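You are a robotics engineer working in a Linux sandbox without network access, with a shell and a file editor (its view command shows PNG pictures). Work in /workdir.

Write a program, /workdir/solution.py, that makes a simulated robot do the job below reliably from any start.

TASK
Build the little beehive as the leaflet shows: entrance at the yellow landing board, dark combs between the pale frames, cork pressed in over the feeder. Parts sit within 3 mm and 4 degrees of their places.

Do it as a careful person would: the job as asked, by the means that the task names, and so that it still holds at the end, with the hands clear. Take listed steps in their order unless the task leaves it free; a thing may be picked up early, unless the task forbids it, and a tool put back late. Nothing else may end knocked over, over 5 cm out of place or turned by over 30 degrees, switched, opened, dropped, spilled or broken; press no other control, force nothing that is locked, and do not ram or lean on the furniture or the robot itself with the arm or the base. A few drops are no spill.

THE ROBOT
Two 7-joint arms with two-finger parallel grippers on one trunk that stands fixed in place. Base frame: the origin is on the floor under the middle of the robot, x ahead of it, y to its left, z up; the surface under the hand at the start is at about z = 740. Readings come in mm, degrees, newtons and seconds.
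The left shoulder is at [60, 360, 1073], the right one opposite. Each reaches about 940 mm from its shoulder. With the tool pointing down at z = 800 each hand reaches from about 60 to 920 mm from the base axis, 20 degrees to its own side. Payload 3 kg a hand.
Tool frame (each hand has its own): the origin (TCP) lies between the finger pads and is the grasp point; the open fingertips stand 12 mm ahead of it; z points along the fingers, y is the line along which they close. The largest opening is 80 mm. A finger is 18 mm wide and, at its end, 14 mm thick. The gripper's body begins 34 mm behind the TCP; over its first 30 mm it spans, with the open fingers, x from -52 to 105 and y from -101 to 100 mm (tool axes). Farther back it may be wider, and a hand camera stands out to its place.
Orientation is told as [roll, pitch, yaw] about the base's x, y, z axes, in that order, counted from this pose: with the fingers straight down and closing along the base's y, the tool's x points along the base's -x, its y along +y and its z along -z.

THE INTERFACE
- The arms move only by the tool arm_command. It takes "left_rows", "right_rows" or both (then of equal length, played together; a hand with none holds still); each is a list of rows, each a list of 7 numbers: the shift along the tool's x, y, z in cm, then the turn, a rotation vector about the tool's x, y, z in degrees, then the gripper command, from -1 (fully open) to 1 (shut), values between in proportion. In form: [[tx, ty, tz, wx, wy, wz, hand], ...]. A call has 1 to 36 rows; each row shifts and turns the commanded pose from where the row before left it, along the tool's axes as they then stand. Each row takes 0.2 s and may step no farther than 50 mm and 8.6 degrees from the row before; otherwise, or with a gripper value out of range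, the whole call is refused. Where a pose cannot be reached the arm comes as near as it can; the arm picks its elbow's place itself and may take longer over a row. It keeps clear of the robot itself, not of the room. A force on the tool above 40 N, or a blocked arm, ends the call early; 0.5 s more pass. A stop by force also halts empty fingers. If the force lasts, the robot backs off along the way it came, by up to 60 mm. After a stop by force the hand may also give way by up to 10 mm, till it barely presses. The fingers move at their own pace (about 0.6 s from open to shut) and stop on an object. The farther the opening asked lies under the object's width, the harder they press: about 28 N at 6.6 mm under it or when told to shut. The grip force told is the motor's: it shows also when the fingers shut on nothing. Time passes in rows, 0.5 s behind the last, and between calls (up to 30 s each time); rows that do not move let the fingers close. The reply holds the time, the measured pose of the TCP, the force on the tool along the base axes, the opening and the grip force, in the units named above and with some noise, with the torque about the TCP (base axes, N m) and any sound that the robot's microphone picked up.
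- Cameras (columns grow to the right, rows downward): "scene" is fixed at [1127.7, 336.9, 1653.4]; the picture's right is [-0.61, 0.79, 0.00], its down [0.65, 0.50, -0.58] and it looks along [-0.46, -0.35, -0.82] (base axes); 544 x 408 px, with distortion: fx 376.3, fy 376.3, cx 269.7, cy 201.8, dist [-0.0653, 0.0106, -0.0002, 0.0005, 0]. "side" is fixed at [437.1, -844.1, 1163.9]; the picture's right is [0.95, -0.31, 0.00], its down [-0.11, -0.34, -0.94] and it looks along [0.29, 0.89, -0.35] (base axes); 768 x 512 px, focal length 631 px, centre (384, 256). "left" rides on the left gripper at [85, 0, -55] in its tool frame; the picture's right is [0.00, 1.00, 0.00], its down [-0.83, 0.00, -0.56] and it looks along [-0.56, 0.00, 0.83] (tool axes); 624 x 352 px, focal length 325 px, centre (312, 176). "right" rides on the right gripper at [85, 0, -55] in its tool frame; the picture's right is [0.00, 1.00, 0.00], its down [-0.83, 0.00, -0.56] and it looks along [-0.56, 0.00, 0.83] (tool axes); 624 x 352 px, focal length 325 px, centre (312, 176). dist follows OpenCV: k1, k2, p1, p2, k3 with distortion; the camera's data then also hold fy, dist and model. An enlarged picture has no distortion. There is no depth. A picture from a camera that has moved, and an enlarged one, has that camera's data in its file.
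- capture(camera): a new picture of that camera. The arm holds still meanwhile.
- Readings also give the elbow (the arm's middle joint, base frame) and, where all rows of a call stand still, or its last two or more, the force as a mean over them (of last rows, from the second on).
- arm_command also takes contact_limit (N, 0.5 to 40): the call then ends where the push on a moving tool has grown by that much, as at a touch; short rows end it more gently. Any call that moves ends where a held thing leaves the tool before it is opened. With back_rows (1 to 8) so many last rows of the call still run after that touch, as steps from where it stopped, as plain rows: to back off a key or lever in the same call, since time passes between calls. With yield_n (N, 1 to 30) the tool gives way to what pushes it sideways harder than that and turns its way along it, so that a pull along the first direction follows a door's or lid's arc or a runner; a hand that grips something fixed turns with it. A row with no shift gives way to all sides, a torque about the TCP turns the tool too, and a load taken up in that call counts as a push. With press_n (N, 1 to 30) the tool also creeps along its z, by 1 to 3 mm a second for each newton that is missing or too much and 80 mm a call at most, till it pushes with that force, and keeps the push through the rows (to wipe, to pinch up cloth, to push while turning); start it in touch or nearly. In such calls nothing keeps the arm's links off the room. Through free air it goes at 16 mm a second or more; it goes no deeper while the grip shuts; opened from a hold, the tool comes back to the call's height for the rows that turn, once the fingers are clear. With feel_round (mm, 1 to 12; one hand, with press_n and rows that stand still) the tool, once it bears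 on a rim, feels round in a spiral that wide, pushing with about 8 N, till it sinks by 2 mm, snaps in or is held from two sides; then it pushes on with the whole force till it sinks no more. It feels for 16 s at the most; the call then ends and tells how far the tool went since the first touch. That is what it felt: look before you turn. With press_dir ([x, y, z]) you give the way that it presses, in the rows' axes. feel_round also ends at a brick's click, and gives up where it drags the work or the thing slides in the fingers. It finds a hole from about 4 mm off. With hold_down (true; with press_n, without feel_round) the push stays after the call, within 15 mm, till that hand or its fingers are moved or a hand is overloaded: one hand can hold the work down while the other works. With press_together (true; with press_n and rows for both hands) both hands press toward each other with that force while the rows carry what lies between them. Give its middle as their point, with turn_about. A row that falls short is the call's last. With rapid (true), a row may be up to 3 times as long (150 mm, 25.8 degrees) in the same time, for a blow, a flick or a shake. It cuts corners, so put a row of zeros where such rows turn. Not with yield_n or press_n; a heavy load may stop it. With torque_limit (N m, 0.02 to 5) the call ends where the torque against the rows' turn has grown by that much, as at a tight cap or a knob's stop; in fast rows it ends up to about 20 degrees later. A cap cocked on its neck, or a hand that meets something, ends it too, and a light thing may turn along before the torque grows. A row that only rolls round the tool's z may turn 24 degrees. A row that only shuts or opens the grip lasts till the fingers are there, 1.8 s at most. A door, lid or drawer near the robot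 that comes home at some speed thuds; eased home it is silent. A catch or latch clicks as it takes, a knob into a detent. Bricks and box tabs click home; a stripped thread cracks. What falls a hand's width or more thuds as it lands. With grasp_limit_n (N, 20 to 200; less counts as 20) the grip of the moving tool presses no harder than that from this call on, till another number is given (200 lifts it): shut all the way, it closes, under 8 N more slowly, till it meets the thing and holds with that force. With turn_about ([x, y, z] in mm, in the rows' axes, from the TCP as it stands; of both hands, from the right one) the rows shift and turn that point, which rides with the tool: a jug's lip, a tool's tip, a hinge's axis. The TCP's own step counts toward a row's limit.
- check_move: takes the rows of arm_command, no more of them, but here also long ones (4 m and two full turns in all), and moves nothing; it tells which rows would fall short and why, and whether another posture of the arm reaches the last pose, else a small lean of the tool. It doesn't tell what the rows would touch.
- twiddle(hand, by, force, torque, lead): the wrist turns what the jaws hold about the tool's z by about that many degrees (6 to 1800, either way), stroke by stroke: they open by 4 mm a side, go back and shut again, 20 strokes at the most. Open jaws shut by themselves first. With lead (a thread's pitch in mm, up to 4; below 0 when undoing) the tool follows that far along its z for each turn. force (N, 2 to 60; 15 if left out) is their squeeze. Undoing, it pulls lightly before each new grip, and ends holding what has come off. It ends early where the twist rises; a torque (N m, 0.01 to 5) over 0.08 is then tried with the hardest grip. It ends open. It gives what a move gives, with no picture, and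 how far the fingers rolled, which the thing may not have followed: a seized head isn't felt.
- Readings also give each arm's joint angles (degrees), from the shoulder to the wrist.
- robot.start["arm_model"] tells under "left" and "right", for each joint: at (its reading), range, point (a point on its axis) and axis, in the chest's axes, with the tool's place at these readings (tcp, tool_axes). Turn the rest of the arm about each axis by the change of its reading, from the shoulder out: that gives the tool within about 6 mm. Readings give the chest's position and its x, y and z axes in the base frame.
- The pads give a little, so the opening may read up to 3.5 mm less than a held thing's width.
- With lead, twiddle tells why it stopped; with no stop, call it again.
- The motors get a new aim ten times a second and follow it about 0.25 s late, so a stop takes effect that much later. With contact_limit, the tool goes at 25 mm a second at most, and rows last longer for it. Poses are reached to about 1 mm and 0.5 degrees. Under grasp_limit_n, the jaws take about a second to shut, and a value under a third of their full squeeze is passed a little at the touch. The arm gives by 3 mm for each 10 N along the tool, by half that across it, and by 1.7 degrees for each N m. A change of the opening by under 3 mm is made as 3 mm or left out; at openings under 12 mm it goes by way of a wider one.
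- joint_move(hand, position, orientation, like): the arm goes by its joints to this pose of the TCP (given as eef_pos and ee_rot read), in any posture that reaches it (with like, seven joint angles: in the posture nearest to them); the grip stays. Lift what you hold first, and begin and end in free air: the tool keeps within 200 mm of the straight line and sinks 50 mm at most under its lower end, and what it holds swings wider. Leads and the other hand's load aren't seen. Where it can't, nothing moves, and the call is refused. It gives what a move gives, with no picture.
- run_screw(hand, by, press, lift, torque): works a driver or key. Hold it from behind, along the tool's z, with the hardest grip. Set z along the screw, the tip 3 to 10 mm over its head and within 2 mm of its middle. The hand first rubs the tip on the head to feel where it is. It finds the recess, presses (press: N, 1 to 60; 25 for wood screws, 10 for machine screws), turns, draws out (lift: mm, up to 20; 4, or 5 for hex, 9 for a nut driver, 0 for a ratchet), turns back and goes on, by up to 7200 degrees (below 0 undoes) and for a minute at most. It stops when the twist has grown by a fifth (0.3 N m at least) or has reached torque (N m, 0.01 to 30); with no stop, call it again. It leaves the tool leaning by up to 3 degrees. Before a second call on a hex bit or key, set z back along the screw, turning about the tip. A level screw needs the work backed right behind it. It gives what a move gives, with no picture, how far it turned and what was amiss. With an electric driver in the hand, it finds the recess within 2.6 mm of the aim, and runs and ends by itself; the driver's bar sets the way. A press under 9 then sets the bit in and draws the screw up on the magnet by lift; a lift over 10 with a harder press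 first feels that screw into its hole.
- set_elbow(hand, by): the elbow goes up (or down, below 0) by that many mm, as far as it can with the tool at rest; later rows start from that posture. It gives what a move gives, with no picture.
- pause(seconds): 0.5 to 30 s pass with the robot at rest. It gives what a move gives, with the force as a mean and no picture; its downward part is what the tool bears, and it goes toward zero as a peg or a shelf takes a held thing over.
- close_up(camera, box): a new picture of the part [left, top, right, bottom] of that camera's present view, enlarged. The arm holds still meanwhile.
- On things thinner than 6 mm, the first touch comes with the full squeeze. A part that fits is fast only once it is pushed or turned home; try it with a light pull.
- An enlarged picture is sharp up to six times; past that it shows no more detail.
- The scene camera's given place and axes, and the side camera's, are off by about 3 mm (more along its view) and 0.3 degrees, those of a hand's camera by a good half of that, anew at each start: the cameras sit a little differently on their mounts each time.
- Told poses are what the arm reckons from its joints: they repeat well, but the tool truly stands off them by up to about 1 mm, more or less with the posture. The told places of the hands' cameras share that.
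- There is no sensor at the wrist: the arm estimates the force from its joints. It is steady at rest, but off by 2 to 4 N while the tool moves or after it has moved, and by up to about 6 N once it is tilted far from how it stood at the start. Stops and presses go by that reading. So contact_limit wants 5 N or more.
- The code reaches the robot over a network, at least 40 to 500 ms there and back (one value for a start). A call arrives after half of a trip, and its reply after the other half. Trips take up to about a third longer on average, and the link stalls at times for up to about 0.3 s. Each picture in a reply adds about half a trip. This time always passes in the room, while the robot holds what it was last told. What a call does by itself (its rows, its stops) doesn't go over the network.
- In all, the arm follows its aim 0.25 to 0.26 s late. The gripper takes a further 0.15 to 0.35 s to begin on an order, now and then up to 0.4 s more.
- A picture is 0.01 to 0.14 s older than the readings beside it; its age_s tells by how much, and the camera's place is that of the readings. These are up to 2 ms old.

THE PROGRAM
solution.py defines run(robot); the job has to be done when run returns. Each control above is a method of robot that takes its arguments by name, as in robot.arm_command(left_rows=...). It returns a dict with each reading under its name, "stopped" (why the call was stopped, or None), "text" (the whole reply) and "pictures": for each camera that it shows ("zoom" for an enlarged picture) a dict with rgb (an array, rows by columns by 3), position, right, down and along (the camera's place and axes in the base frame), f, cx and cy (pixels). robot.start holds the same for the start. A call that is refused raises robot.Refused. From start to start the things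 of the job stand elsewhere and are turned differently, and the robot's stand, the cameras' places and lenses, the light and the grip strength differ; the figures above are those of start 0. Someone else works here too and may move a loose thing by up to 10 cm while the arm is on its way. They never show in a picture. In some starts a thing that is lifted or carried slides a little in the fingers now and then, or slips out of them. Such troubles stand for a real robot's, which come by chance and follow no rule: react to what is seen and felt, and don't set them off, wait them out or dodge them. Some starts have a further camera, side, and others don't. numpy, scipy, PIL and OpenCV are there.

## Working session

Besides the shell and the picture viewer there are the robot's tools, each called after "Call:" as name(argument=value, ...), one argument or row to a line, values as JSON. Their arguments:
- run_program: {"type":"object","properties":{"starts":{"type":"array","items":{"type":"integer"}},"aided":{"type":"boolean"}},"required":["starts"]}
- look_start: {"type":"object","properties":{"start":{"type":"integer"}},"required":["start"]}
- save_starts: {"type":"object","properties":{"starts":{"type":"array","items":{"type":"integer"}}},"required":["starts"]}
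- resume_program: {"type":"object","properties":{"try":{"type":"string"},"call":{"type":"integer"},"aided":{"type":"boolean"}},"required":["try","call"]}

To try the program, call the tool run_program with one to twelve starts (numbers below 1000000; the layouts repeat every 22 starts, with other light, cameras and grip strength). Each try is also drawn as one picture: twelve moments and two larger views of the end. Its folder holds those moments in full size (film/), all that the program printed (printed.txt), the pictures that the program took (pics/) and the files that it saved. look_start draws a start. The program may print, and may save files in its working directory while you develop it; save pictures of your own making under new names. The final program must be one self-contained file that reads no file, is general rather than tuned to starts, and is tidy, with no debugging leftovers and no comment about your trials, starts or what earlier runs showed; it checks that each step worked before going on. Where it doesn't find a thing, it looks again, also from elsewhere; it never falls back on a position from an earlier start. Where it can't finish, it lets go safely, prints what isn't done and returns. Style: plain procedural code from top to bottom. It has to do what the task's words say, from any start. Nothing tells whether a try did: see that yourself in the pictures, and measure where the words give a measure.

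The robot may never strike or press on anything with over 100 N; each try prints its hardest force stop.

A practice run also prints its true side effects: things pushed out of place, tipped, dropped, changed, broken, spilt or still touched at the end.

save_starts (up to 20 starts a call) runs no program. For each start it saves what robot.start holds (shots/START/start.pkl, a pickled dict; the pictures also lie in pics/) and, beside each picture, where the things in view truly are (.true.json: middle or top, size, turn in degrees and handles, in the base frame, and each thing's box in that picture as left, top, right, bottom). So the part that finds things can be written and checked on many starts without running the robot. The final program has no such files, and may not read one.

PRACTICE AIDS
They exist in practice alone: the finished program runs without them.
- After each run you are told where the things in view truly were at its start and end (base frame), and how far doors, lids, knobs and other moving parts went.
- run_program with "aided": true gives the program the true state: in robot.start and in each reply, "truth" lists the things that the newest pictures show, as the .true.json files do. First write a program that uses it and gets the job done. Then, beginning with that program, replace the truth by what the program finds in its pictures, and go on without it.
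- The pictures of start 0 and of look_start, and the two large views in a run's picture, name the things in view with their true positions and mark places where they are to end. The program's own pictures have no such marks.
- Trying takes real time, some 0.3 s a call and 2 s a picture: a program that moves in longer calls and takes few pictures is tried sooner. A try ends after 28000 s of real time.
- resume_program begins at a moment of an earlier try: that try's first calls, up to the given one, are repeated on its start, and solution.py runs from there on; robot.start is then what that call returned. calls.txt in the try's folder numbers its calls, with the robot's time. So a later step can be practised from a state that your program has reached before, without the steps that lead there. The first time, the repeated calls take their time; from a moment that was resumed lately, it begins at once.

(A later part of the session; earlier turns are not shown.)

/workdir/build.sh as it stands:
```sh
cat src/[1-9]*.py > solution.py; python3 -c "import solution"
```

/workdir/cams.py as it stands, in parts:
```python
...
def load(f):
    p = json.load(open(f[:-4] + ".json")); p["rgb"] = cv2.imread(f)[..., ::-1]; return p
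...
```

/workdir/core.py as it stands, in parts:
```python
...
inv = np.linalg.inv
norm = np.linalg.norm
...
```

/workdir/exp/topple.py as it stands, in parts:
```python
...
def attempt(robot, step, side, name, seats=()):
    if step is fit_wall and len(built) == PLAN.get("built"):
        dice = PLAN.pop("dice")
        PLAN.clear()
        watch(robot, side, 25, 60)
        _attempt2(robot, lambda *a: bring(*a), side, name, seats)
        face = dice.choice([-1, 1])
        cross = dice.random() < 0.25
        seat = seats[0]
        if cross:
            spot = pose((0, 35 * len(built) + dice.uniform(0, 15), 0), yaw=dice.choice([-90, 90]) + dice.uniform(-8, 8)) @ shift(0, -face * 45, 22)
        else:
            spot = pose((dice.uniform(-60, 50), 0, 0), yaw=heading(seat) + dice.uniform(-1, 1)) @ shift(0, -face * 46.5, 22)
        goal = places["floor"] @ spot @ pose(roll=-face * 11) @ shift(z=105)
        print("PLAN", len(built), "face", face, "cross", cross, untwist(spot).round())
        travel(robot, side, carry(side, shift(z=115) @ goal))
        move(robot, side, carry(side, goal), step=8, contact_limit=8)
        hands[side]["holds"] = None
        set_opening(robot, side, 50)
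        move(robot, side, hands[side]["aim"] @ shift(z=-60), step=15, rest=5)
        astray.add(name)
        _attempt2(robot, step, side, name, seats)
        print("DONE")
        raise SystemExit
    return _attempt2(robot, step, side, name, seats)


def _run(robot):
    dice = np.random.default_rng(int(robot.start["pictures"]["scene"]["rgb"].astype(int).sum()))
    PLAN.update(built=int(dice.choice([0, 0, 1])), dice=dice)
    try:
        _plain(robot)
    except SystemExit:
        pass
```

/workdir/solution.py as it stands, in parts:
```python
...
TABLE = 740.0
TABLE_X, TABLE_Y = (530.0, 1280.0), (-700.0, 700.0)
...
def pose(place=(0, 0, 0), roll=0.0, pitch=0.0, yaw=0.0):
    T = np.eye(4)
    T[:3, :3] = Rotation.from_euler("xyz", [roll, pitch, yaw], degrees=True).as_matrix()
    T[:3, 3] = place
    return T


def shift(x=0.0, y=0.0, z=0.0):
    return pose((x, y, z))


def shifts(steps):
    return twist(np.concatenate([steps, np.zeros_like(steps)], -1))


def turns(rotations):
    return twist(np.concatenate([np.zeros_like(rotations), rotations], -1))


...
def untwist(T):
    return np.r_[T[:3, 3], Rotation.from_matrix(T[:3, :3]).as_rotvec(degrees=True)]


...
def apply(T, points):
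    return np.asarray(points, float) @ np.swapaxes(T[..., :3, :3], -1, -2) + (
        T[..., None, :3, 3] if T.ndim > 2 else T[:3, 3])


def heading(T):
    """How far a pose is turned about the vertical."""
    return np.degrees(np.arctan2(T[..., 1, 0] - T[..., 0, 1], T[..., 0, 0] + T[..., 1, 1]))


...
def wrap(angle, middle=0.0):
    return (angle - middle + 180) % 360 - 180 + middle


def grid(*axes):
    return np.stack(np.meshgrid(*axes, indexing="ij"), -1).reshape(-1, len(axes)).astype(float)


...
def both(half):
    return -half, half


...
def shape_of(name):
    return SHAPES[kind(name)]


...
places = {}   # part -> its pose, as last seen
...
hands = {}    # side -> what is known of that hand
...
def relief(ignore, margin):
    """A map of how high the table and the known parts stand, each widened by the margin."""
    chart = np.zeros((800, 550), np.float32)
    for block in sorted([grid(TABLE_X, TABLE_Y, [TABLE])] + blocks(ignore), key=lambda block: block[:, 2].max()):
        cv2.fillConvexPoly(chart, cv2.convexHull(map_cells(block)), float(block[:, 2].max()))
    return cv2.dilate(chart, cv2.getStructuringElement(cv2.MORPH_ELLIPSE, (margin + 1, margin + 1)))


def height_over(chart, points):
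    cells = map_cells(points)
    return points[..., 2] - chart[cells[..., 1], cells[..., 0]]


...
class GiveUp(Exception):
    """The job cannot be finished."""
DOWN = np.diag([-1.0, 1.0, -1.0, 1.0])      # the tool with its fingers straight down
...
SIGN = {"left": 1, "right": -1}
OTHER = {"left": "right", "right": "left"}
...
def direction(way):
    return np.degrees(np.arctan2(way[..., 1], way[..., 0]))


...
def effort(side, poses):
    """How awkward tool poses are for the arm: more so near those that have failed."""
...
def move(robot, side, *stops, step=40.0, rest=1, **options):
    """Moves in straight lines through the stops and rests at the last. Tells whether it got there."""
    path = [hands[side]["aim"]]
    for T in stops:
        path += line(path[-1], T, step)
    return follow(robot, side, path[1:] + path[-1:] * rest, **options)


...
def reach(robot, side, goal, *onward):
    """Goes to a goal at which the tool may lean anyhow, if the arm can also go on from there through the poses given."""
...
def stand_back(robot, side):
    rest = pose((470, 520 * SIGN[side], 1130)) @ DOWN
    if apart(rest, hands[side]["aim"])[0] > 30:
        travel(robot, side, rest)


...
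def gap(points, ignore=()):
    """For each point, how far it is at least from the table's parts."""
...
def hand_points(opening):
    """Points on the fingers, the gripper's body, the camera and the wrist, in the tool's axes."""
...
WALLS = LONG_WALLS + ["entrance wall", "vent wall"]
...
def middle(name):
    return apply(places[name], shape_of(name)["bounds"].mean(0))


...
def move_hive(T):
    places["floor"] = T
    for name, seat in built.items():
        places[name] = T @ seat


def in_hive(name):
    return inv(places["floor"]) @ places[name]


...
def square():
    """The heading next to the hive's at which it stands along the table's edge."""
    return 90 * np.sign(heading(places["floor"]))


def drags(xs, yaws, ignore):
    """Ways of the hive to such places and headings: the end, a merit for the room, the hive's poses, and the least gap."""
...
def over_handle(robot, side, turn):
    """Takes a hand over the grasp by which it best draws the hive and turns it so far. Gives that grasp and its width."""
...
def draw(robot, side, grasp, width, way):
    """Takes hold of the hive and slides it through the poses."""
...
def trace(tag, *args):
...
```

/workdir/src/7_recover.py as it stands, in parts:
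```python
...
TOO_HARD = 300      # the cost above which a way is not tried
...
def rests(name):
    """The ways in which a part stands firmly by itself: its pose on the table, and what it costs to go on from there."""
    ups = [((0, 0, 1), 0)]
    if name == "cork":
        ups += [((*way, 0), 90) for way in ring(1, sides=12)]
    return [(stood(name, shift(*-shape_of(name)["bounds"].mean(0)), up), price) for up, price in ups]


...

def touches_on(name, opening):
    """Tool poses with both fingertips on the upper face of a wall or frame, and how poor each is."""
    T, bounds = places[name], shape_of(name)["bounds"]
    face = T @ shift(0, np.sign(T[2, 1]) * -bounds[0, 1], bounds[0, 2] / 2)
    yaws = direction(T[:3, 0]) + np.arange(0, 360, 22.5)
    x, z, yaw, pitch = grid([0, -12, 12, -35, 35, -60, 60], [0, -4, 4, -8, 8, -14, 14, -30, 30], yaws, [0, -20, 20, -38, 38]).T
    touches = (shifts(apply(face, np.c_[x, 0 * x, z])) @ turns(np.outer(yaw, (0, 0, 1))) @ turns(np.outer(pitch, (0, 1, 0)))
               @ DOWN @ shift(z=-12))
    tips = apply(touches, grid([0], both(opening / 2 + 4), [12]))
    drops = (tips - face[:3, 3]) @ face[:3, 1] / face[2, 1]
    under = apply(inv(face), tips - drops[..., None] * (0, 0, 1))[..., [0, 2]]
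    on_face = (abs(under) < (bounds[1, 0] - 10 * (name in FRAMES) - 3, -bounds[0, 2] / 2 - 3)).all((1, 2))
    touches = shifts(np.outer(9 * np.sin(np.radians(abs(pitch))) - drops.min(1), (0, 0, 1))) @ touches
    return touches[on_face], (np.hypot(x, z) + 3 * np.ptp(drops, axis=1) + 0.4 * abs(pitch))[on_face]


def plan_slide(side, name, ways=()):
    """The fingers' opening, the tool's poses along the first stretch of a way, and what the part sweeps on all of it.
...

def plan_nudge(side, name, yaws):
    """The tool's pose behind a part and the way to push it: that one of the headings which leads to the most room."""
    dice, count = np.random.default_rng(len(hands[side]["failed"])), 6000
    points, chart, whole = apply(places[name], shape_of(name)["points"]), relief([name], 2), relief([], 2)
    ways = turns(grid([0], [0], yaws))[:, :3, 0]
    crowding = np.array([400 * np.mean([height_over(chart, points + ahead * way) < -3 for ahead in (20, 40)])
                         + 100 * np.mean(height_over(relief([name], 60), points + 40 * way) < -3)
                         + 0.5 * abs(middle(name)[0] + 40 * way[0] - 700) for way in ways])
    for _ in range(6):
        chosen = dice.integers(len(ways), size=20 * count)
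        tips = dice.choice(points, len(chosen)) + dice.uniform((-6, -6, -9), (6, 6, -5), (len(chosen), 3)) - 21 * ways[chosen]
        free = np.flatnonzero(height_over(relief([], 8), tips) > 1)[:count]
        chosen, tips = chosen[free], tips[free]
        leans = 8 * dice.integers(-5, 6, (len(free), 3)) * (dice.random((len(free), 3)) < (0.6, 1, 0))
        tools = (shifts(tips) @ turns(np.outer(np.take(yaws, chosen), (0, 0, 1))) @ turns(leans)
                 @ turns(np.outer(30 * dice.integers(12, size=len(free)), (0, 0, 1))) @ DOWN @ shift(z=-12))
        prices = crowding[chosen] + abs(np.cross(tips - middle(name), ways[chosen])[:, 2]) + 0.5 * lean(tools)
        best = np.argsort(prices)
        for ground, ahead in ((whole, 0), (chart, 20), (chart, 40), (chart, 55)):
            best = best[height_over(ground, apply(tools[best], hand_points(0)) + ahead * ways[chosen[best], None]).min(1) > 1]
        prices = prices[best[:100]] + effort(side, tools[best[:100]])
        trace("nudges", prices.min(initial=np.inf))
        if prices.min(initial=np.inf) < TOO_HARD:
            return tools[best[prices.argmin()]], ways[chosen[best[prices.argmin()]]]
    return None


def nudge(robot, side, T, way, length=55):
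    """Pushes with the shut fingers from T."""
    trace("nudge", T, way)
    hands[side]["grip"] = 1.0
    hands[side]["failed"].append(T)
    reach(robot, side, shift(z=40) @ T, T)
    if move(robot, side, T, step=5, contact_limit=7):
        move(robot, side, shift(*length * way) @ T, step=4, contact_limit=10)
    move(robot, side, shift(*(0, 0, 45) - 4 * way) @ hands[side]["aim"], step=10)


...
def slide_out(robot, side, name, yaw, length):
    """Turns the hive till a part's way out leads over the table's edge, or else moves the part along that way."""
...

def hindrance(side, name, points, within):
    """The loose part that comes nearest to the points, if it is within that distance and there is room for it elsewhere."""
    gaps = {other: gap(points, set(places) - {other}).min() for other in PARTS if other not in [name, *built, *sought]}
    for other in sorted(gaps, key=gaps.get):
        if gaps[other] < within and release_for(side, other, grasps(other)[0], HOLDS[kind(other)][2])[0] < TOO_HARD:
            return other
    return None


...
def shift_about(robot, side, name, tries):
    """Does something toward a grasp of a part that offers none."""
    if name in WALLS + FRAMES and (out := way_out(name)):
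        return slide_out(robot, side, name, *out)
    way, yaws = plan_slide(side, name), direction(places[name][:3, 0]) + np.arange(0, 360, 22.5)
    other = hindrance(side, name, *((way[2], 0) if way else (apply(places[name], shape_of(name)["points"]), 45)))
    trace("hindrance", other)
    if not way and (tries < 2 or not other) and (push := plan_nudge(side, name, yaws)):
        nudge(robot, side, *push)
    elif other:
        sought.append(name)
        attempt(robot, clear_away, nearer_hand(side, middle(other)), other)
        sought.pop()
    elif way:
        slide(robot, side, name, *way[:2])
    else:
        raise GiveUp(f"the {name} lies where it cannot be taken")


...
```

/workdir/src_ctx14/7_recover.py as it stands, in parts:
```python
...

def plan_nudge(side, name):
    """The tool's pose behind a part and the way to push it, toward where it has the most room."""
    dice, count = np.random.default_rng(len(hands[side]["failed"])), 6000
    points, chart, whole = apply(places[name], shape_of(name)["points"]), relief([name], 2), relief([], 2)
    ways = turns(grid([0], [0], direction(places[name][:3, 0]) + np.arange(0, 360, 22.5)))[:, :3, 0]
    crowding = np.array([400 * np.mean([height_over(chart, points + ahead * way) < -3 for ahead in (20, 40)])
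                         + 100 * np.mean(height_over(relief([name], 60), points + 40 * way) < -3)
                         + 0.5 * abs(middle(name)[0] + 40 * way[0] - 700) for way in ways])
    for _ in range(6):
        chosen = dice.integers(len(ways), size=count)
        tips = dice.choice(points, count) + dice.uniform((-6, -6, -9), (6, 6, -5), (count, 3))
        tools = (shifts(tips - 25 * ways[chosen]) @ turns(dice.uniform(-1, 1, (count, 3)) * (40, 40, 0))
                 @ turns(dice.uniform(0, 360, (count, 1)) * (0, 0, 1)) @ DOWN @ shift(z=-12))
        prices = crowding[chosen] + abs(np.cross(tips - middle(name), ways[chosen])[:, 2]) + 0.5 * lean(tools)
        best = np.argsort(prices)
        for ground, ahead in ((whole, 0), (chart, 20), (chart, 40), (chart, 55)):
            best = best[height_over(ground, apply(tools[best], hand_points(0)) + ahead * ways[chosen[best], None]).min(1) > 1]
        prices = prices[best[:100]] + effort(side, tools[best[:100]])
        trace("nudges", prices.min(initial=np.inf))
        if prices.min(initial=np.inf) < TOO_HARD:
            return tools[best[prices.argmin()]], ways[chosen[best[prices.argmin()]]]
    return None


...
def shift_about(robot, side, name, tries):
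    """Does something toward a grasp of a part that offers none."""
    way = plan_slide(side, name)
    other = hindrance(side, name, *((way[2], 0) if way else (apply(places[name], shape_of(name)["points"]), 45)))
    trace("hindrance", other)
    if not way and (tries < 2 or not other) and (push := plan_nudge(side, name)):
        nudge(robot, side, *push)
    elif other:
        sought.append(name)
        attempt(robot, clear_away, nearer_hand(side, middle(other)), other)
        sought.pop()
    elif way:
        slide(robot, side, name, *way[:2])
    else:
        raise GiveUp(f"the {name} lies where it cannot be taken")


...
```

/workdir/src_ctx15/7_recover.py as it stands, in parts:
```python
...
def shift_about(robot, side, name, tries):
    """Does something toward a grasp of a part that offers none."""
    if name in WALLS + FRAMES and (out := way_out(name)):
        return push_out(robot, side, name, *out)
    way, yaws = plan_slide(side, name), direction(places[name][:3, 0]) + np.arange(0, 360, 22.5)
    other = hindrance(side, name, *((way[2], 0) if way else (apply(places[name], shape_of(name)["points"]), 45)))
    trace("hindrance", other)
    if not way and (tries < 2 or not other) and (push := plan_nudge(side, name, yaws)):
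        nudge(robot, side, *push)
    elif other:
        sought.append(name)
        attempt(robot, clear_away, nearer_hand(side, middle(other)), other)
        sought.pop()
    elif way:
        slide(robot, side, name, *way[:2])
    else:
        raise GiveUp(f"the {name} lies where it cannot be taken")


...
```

```bash
cd /workdir && python3 - <<'E'
p='src/7_recover.py'
s=open(p).read(); o=open('src_ctx14/7_recover.py').read()
a=s.index('def touches_on('); b=s.index('def hindrance(')
old=o[o.index('def touches_on('):o.index('def nudge(')]
new=old+'''def nudge(robot, side, T, stroke, opening=0):
    """Pushes with a fingertip from T."""
    trace("nudge", T, stroke)
    hands[side]["grip"] = 1 - opening / 40
    hands[side]["failed"].append(T)
    reach(robot, side, shift(z=40) @ T, T)
    if move(robot, side, T, step=5, contact_limit=7):
        move(robot, side, shift(*stroke) @ T, step=4, contact_limit=10)
    move(robot, side, shift(*(0, 0, 45) - 4 * stroke / norm(stroke)) @ hands[side]["aim"], step=10)


def way_out(name):
    """For a part that lies flat on the hive's floor: the heading by which it is to leave, and how far it may go without falling."""
    points, loose = apply(places[name], shape_of(name)["points"]), set(places) - {"floor", *built}
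    chart, options = relief(loose, 0), []
    for yaw in heading(places["floor"]) + 90 * round(direction(in_hive(name)[:3, 0]) / 90) + np.array([0, 180]):
        way = pose(yaw=yaw)[:3, 0]
        steps = np.outer(np.arange(0, 300, 5), way)
        borne = abs(height_over(chart, (*middle(name)[:2], TABLE + 19) + steps)) < 2
        if not borne[0] or abs(places[name][2, 1]) < 0.9 or middle(name)[2] > TABLE + 45:
            return None
        steps = steps[:max(1, borne.argmin() - 3)]
        blocked = np.sum(gap(points + steps[:, None], loose) < -3)
        ahead = np.clip((middle(name) - places["floor"][:3, 3]) @ way, -10, 10)     # it may be between the posts there already
        options.append((0.5 * blocked + (wrap(yaw - 180) / 10) ** 2 - 10 * ahead, yaw, norm(steps[-1])))
    trace("way out", np.array(options).ravel())
    return min(options)[1:]


def plan_push(side, name, yaw, length):
    """The open hand's pose with one fingertip behind a part on the hive's floor and the other over it, and its stroke.

    The stroke leads along the heading, and so far aside that a part which lies askew comes straight between the posts.
    """
    askew = wrap(2 * (direction(places[name][:3, 0]) - yaw)) / 2
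    strokes = np.outer(np.arange(0, min(length + 6, 30 if abs(askew) > 1.2 else 70) + 1, 5),
                       pose(yaw=yaw + np.clip(5 * askew, -15, 15))[:3, 0])
    rear = pose((*middle(name)[:2], TABLE + 22.5), yaw=yaw + askew) @ shift(-shape_of(name)["bounds"][1, 0] - 12)
    aside, tilt, tip, turn, flip = grid(np.arange(-30, 31, 3), np.arange(-40, 41, 10), (9, 14), np.arange(-21, 22, 7), both(90)).T
    tools = (rear @ shifts(np.c_[0 * aside, aside, 9 * abs(np.sin(np.radians(tilt)))]) @ turns(np.c_[tilt, -tip, turn])
             @ shift(47) @ turns(np.outer(flip, (0, 0, 1))) @ DOWN @ shift(z=-12))
    points, chart = apply(tools, hand_points(80)), relief([name], 2)
    clear = np.cumprod([height_over(chart, points + stroke).min(1) > 1 for stroke in strokes], 0).sum(0) - 1
    sound = np.flatnonzero((height_over(relief([], 2), points).min(1) > 1) & (clear >= 4))
    prices = effort(side, tools[sound]) + 2 * abs(aside[sound]) - 8 * clear[sound]
    trace("pushes", side, len(sound), prices.min(initial=np.inf))
    if prices.min(initial=np.inf) < TOO_HARD:
        return tools[sound[prices.argmin()]], strokes[clear[sound[prices.argmin()]]]
    return None


def push_out(robot, side, name, yaw, length):
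    """Stands the hive so that a part's way out leads over the table's edge; if it stands so, pushes the part along that way."""
    was = places["floor"]
    goal = square() + np.clip(heading(was) + wrap(180 - yaw) - square(), -75, 75)
    nearest = TABLE_X[0] + 8 + abs(pose(yaw=goal)[0, :2]) @ (107, 77)
    if abs(goal - heading(was)) > 15 or not -15 < was[0, 3] - nearest < 30:
        way = max(drags(nearest + np.array([0, 10, 20]), [goal], [name]), key=lambda drag: drag[1] - drag[0][0])[2]
        draw(robot, side, *over_handle(robot, side, goal - heading(was)), way)
        places[name] = places["floor"] @ inv(was) @ places[name]
        return
    for each in side, OTHER[side]:
        if push := plan_push(each, name, yaw, length):
            stand_back(robot, OTHER[each])
            return nudge(robot, each, *push, 80)
    raise GiveUp(f"the {name} cannot be got out of the hive")


'''
new=new.replace("return tools[best[prices.argmin()]], ways[chosen[best[prices.argmin()]]]","return tools[best[prices.argmin()]], 55 * ways[chosen[best[prices.argmin()]]]")
new=new.replace("The tool's pose behind a part and the way to push it, toward where it has the most room.","The tool's pose behind a part and the stroke that pushes it toward where it has the most room.")
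s=s[:a]+new+s[b:]
s=s.replace("return slide_out(robot, side, name, *out)","return push_out(robot, side, name, *out)")
s=s.replace("    way, yaws = plan_slide(side, name), direction(places[name][:3, 0]) + np.arange(0, 360, 22.5)\n","    way = plan_slide(side, name)\n")
s=s.replace("plan_nudge(side, name, yaws)","plan_nudge(side, name)")
s=s.replace("    ups = [((0, 0, 1), 0)]\n","    ups = [((0, 0, 1), 80 * (name in WALLS))]       # a wall topples easily\n")
open(p,'w').write(s)
E
sh build.sh; cat > tin2.py <<'E'
import pickle, sys, time, numpy as np, solution as S
from solution import *
np.set_printoptions(suppress=True, precision=1, linewidth=160)
S.trace = lambda *a: None
for run in ["076_start1073", "074_start1063"] + [f"078_start{k}" for k in (1072, 1073, 1074, 1076, 1077, 1078, 1079)]:
    sn = pickle.load(open(f"runs/{run}/snaps.pkl", "rb"))
    name, T, merit, snap = sn[("locate", [c for tag, c in sn if tag == "locate"][0])]
    for k in ("places", "built", "waited", "hands", "astray"):
        getattr(S, k).clear(); getattr(S, k).update(snap[k])
    t = time.time()
    yaw, length = way_out(name)
    was, inh = places["floor"], in_hive(name)
    goal = square() + np.clip(heading(was) + wrap(180 - yaw) - square(), -75, 75)
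    nearest = TABLE_X[0] + 8 + abs(pose(yaw=goal)[0, :2]) @ (107, 77)
    end, _, way, room = max(drags(nearest + np.array([0, 10, 20]), [goal], [name]), key=lambda drag: drag[1] - drag[0][0])
    move_hive(way[-1]); places[name] = way[-1] @ inh
    print(run, len(built), apply(inh, shape_of(name)["bounds"].mean(0)), direction(inh[:3, 0]).round(1), "railup" if inh[2, 1] > 0 else "down", "|", round(yaw), length, end, round(room))
    yaw, length = way_out(name)
    for side in SIGN:
        p = plan_push(side, name, yaw, length)
        print("   ", side, round(yaw), None if not p else (untwist(inv(places["floor"]) @ p[0] @ DOWN), norm(p[1]).round(), direction(p[1]).round()), round(time.time() - t, 1))
E
python3 tin2.py
```

```text
076_start1073 1 [-7.2  3.9 28. ] -177.2 railup | -280 120.00000000000001 [671.3  10.  -15. ] 24
    left -195 (array([ 48.5,   9.6,  41.7,  -7.2,   6.9, -87. ]), np.float64(20.0), np.float64(179.0)) 2.5
    right -195 (array([ 48.5,   9.6,  41.7,  -7.2,   6.9, -87. ]), np.float64(20.0), np.float64(179.0)) 3.7
074_start1063 0 [-49.2   0.9  25.5] 0.6 down | 80 80.0 [671.3  10.  -15. ] 22
    left 165 (array([  8.6,   1.5,  45.5, -11. ,  10.9, -88.9]), np.float64(70.0), np.float64(168.0)) 3.8
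    right 165 (array([ 8.6,  1.5, 45.5, 10.9, 11.1, 90.2]), np.float64(70.0), np.float64(168.0)) 5.9
078_start1072 0 [-34.2   0.   28. ] -0.2 railup | 80 95.00000000000001 [671.3  10.  -15. ] 44
    left 165 (array([ 21.7,  -0.2,  41.7,  -7.1,   7.1, -90. ]), np.float64(70.0), np.float64(164.0)) 3.2
    right 165 (array([21.7, -0.2, 41.7,  7.1,  7.1, 89.6]), np.float64(70.0), np.float64(164.0)) 5.7
078_start1073 0 [ 5.3 -2.9 26.1] 2.0 down | -100 85.00000000000001 [ 671.3   10.  -165. ] 32
    left -165 (array([-52.9,  -2.4,  45.5, -11. , -11.4,  98.5]), np.float64(30.0), np.float64(-155.0)) 2.5
    right -165 None 3.7
078_start1074 0 [-57.6   0.2  26.8] -0.3 down | 80 70.0 [671.3  10.  -15. ] 30
    left 165 (array([  0.3,   2.9,  45.5, -11. ,  11. , -89.8]), np.float64(65.0), np.float64(163.0)) 3.1
    right 165 (array([ 0.2, -0.1, 45.5, 11. , 11. , 89.2]), np.float64(65.0), np.float64(163.0)) 5.3
078_start1076 0 [32.1 -0.9 27.9] 0.5 railup | -100 60.0 [ 661.3   10.  -165. ] 29
    left -165 (array([-23.8,  -1.4,  41.7,  -7. ,  -7.1,  90.3]), np.float64(65.0), np.float64(-162.0)) 3.7
    right -165 (array([-23.8,  -1.4,  41.7,   7.1,  -7. , -89.3]), np.float64(65.0), np.float64(-162.0)) 6.0
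078_start1077 0 [-3.4  0.1 27.7] 0.2 railup | 80 125.0 [661.3 -10.  -15. ] 15
    left 165 (array([ 52.9,   3.7,  41.7,  -7. ,   6.9, -82.6]), np.float64(30.0), np.float64(166.0)) 3.8
    right 165 (array([52.9, -3.1, 41.7,  6.9,  7. , 83. ]), np.float64(30.0), np.float64(166.0)) 6.1
078_start1078 1 [-31.8   2.   36.7] -177.3 railup | -277 94.99999999999999 [681.3  10.  -15. ] 13
    left -195 None 2.4
    right -195 None 3.4
078_start1079 0 [-14.1   4.4  26.5] 95.0 down | 170 65.0 [615.   0. -90.] 34
    left 180 None 2.6
    right 180 (array([-19.2,  61.8,  47.9, -15.3,  29.4,   4.8]), np.float64(30.0), np.float64(-165.0)) 3.9
```

```bash
cd /workdir && python3 - <<'E'
p='src/7_recover.py'
s=open(p).read()
s=s.replace("(9, 14), np.arange(-21, 22, 7)","(9, 14, 21), np.arange(-21, 22, 7)").replace("TABLE + 22.5), yaw=yaw + askew","TABLE + 23), yaw=yaw + askew")
s=s.replace("np.arange(-30, 31, 3), np.arange(-40, 41, 10)","np.arange(-24, 25, 3), np.arange(-30, 31, 10)")
open(p,'w').write(s)
p='exp/topple.py'
s=open(p).read()
s=s.replace("dice.choice([0, 0, 1])","dice.choice([0, 1])").replace("dice.random() < 0.25","dice.random() < 0.15")
open(p,'w').write(s)
E
sh build.sh; python3 tin2.py | tail -7; sh mkexp.sh topple
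```

```text
    right 165 (array([52.9, -3.1, 42.2,  6.9,  7. , 83. ]), np.float64(30.0), np.float64(166.0)) 4.2
078_start1078 1 [-31.8   2.   36.7] -177.3 railup | -277 94.99999999999999 [681.3  10.  -15. ] 13
    left -195 None 1.6
    right -195 None 2.4
078_start1079 0 [-14.1   4.4  26.5] 95.0 down | 170 65.0 [615.   0. -90.] 34
    left 180 (array([ -13. ,   68.6,   50.7,    1.2,  -28.6, -151.5]), np.float64(20.0), np.float64(-165.0)) 1.8
    right 180 (array([-19.2,  61.8,  48.4, -15.3,  29.4,   4.8]), np.float64(30.0), np.float64(-165.0)) 2.6
```

```bash
cd /workdir && ls && wc -l src/* && cat exp/topple.py
```

```text
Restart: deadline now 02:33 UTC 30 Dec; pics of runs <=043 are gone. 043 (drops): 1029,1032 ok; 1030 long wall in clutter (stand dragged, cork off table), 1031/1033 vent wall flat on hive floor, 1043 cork
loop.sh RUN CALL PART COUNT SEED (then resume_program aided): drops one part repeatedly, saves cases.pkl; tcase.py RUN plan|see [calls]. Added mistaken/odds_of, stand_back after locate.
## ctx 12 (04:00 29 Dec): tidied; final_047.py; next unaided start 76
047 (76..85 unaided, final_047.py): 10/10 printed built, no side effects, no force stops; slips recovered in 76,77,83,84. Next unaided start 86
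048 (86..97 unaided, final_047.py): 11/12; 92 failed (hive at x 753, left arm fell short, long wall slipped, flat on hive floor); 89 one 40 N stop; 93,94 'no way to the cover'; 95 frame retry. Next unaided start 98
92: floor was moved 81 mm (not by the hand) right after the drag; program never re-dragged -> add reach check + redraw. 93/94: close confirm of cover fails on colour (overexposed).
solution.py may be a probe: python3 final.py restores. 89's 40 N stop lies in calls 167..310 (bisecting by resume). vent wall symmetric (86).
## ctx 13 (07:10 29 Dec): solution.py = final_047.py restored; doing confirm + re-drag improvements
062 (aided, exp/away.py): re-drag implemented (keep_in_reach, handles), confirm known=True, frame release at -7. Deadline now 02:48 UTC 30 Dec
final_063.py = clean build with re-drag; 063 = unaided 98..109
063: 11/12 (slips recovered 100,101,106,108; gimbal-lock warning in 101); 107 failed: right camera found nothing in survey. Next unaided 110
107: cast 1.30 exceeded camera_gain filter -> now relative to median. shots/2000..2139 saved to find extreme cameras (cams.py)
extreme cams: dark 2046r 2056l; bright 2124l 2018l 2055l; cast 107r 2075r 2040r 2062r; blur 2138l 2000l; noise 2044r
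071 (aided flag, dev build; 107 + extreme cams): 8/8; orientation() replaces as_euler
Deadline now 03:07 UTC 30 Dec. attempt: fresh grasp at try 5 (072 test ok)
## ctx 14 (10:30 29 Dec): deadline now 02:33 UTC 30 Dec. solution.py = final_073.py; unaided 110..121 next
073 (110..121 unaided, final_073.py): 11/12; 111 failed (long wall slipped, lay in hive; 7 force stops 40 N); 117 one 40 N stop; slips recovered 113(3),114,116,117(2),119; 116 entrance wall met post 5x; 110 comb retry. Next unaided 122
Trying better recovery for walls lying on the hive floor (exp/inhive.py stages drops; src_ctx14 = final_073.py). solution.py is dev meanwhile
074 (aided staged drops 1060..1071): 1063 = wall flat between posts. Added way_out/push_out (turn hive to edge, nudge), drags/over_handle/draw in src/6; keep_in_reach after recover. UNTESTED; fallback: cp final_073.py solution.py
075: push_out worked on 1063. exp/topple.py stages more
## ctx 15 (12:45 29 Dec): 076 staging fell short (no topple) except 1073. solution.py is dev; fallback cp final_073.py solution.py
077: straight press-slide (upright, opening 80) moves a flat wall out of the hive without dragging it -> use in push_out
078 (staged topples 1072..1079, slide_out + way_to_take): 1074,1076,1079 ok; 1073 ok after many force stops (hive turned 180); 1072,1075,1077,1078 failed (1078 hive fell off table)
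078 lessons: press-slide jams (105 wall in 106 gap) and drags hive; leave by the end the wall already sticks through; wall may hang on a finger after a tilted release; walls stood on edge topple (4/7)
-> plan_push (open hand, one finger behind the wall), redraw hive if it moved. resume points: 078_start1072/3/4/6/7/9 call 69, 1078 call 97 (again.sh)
again.sh
build.sh
cams.py
chk.py
cols.py
cols2.py
cols3.py
cols4.py
core.py
dev.py
drops.py
ends047.txt
ends073.txt
exp
final.py
final_040.py
final_047.py
final_063.py
final_073.py
fit_floor.py
fit_rest.py
fit_u.py
gains.py
kin.py
leaf.py
lg.sh
lib0.py
loop.sh
margins.py
mkexp.sh
mktruth.py
mont.py
mos.py
oldstate.py
opts.py
ov.py
pics
rec.sh
replay.py
runs
shcase.py
shots
solution.py
solution_main.py
src
src_ctx10
src_ctx11
src_ctx12
src_ctx14
src_ctx15
src_ctx3
src_ctx4
src_ctx5
src_ctx6
src_ctx7
src_ctx8
src_ctx9
start0
tab.py
tcase.py
tconf.py
tile.py
tin.py
tin2.py
tl.py
tloose.py
tplan.py
truthlib.py
tsearch.py
tsnap.py
tsurvey.py
v
views.py
vt.py
    77 src/1_head.py
   225 src/2_shapes.py
   467 src/3_vision.py
   340 src/4_motion.py
   208 src/5_find.py
   176 src/6_take.py
   529 src/7_recover.py
   335 src/8_steps.py
   104 src/9_dev.py
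  2461 total
_attempt2, _plain = attempt, _run
PLAN = {}


def attempt(robot, step, side, name, seats=()):
    if step is fit_wall and len(built) == PLAN.get("built"):
        dice = PLAN.pop("dice")
        PLAN.clear()
        watch(robot, side, 25, 60)
        _attempt2(robot, lambda *a: bring(*a), side, name, seats)
        face = dice.choice([-1, 1])
        cross = dice.random() < 0.15
        seat = seats[0]
        if cross:
            spot = pose((0, 35 * len(built) + dice.uniform(0, 15), 0), yaw=dice.choice([-90, 90]) + dice.uniform(-8, 8)) @ shift(0, -face * 45, 22)
        else:
            spot = pose((dice.uniform(-60, 50), 0, 0), yaw=heading(seat) + dice.uniform(-1, 1)) @ shift(0, -face * 46.5, 22)
        goal = places["floor"] @ spot @ pose(roll=-face * 11) @ shift(z=105)
        print("PLAN", len(built), "face", face, "cross", cross, untwist(spot).round())
        travel(robot, side, carry(side, shift(z=115) @ goal))
        move(robot, side, carry(side, goal), step=8, contact_limit=8)
        hands[side]["holds"] = None
        set_opening(robot, side, 50)
        move(robot, side, hands[side]["aim"] @ shift(z=-60), step=15, rest=5)
        astray.add(name)
        _attempt2(robot, step, side, name, seats)
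        print("DONE")
        raise SystemExit
    return _attempt2(robot, step, side, name, seats)


def _run(robot):
    dice = np.random.default_rng(int(robot.start["pictures"]["scene"]["rgb"].astype(int).sum()))
    PLAN.update(built=int(dice.choice([0, 1])), dice=dice)
    try:
        _plain(robot)
    except SystemExit:
        pass
```

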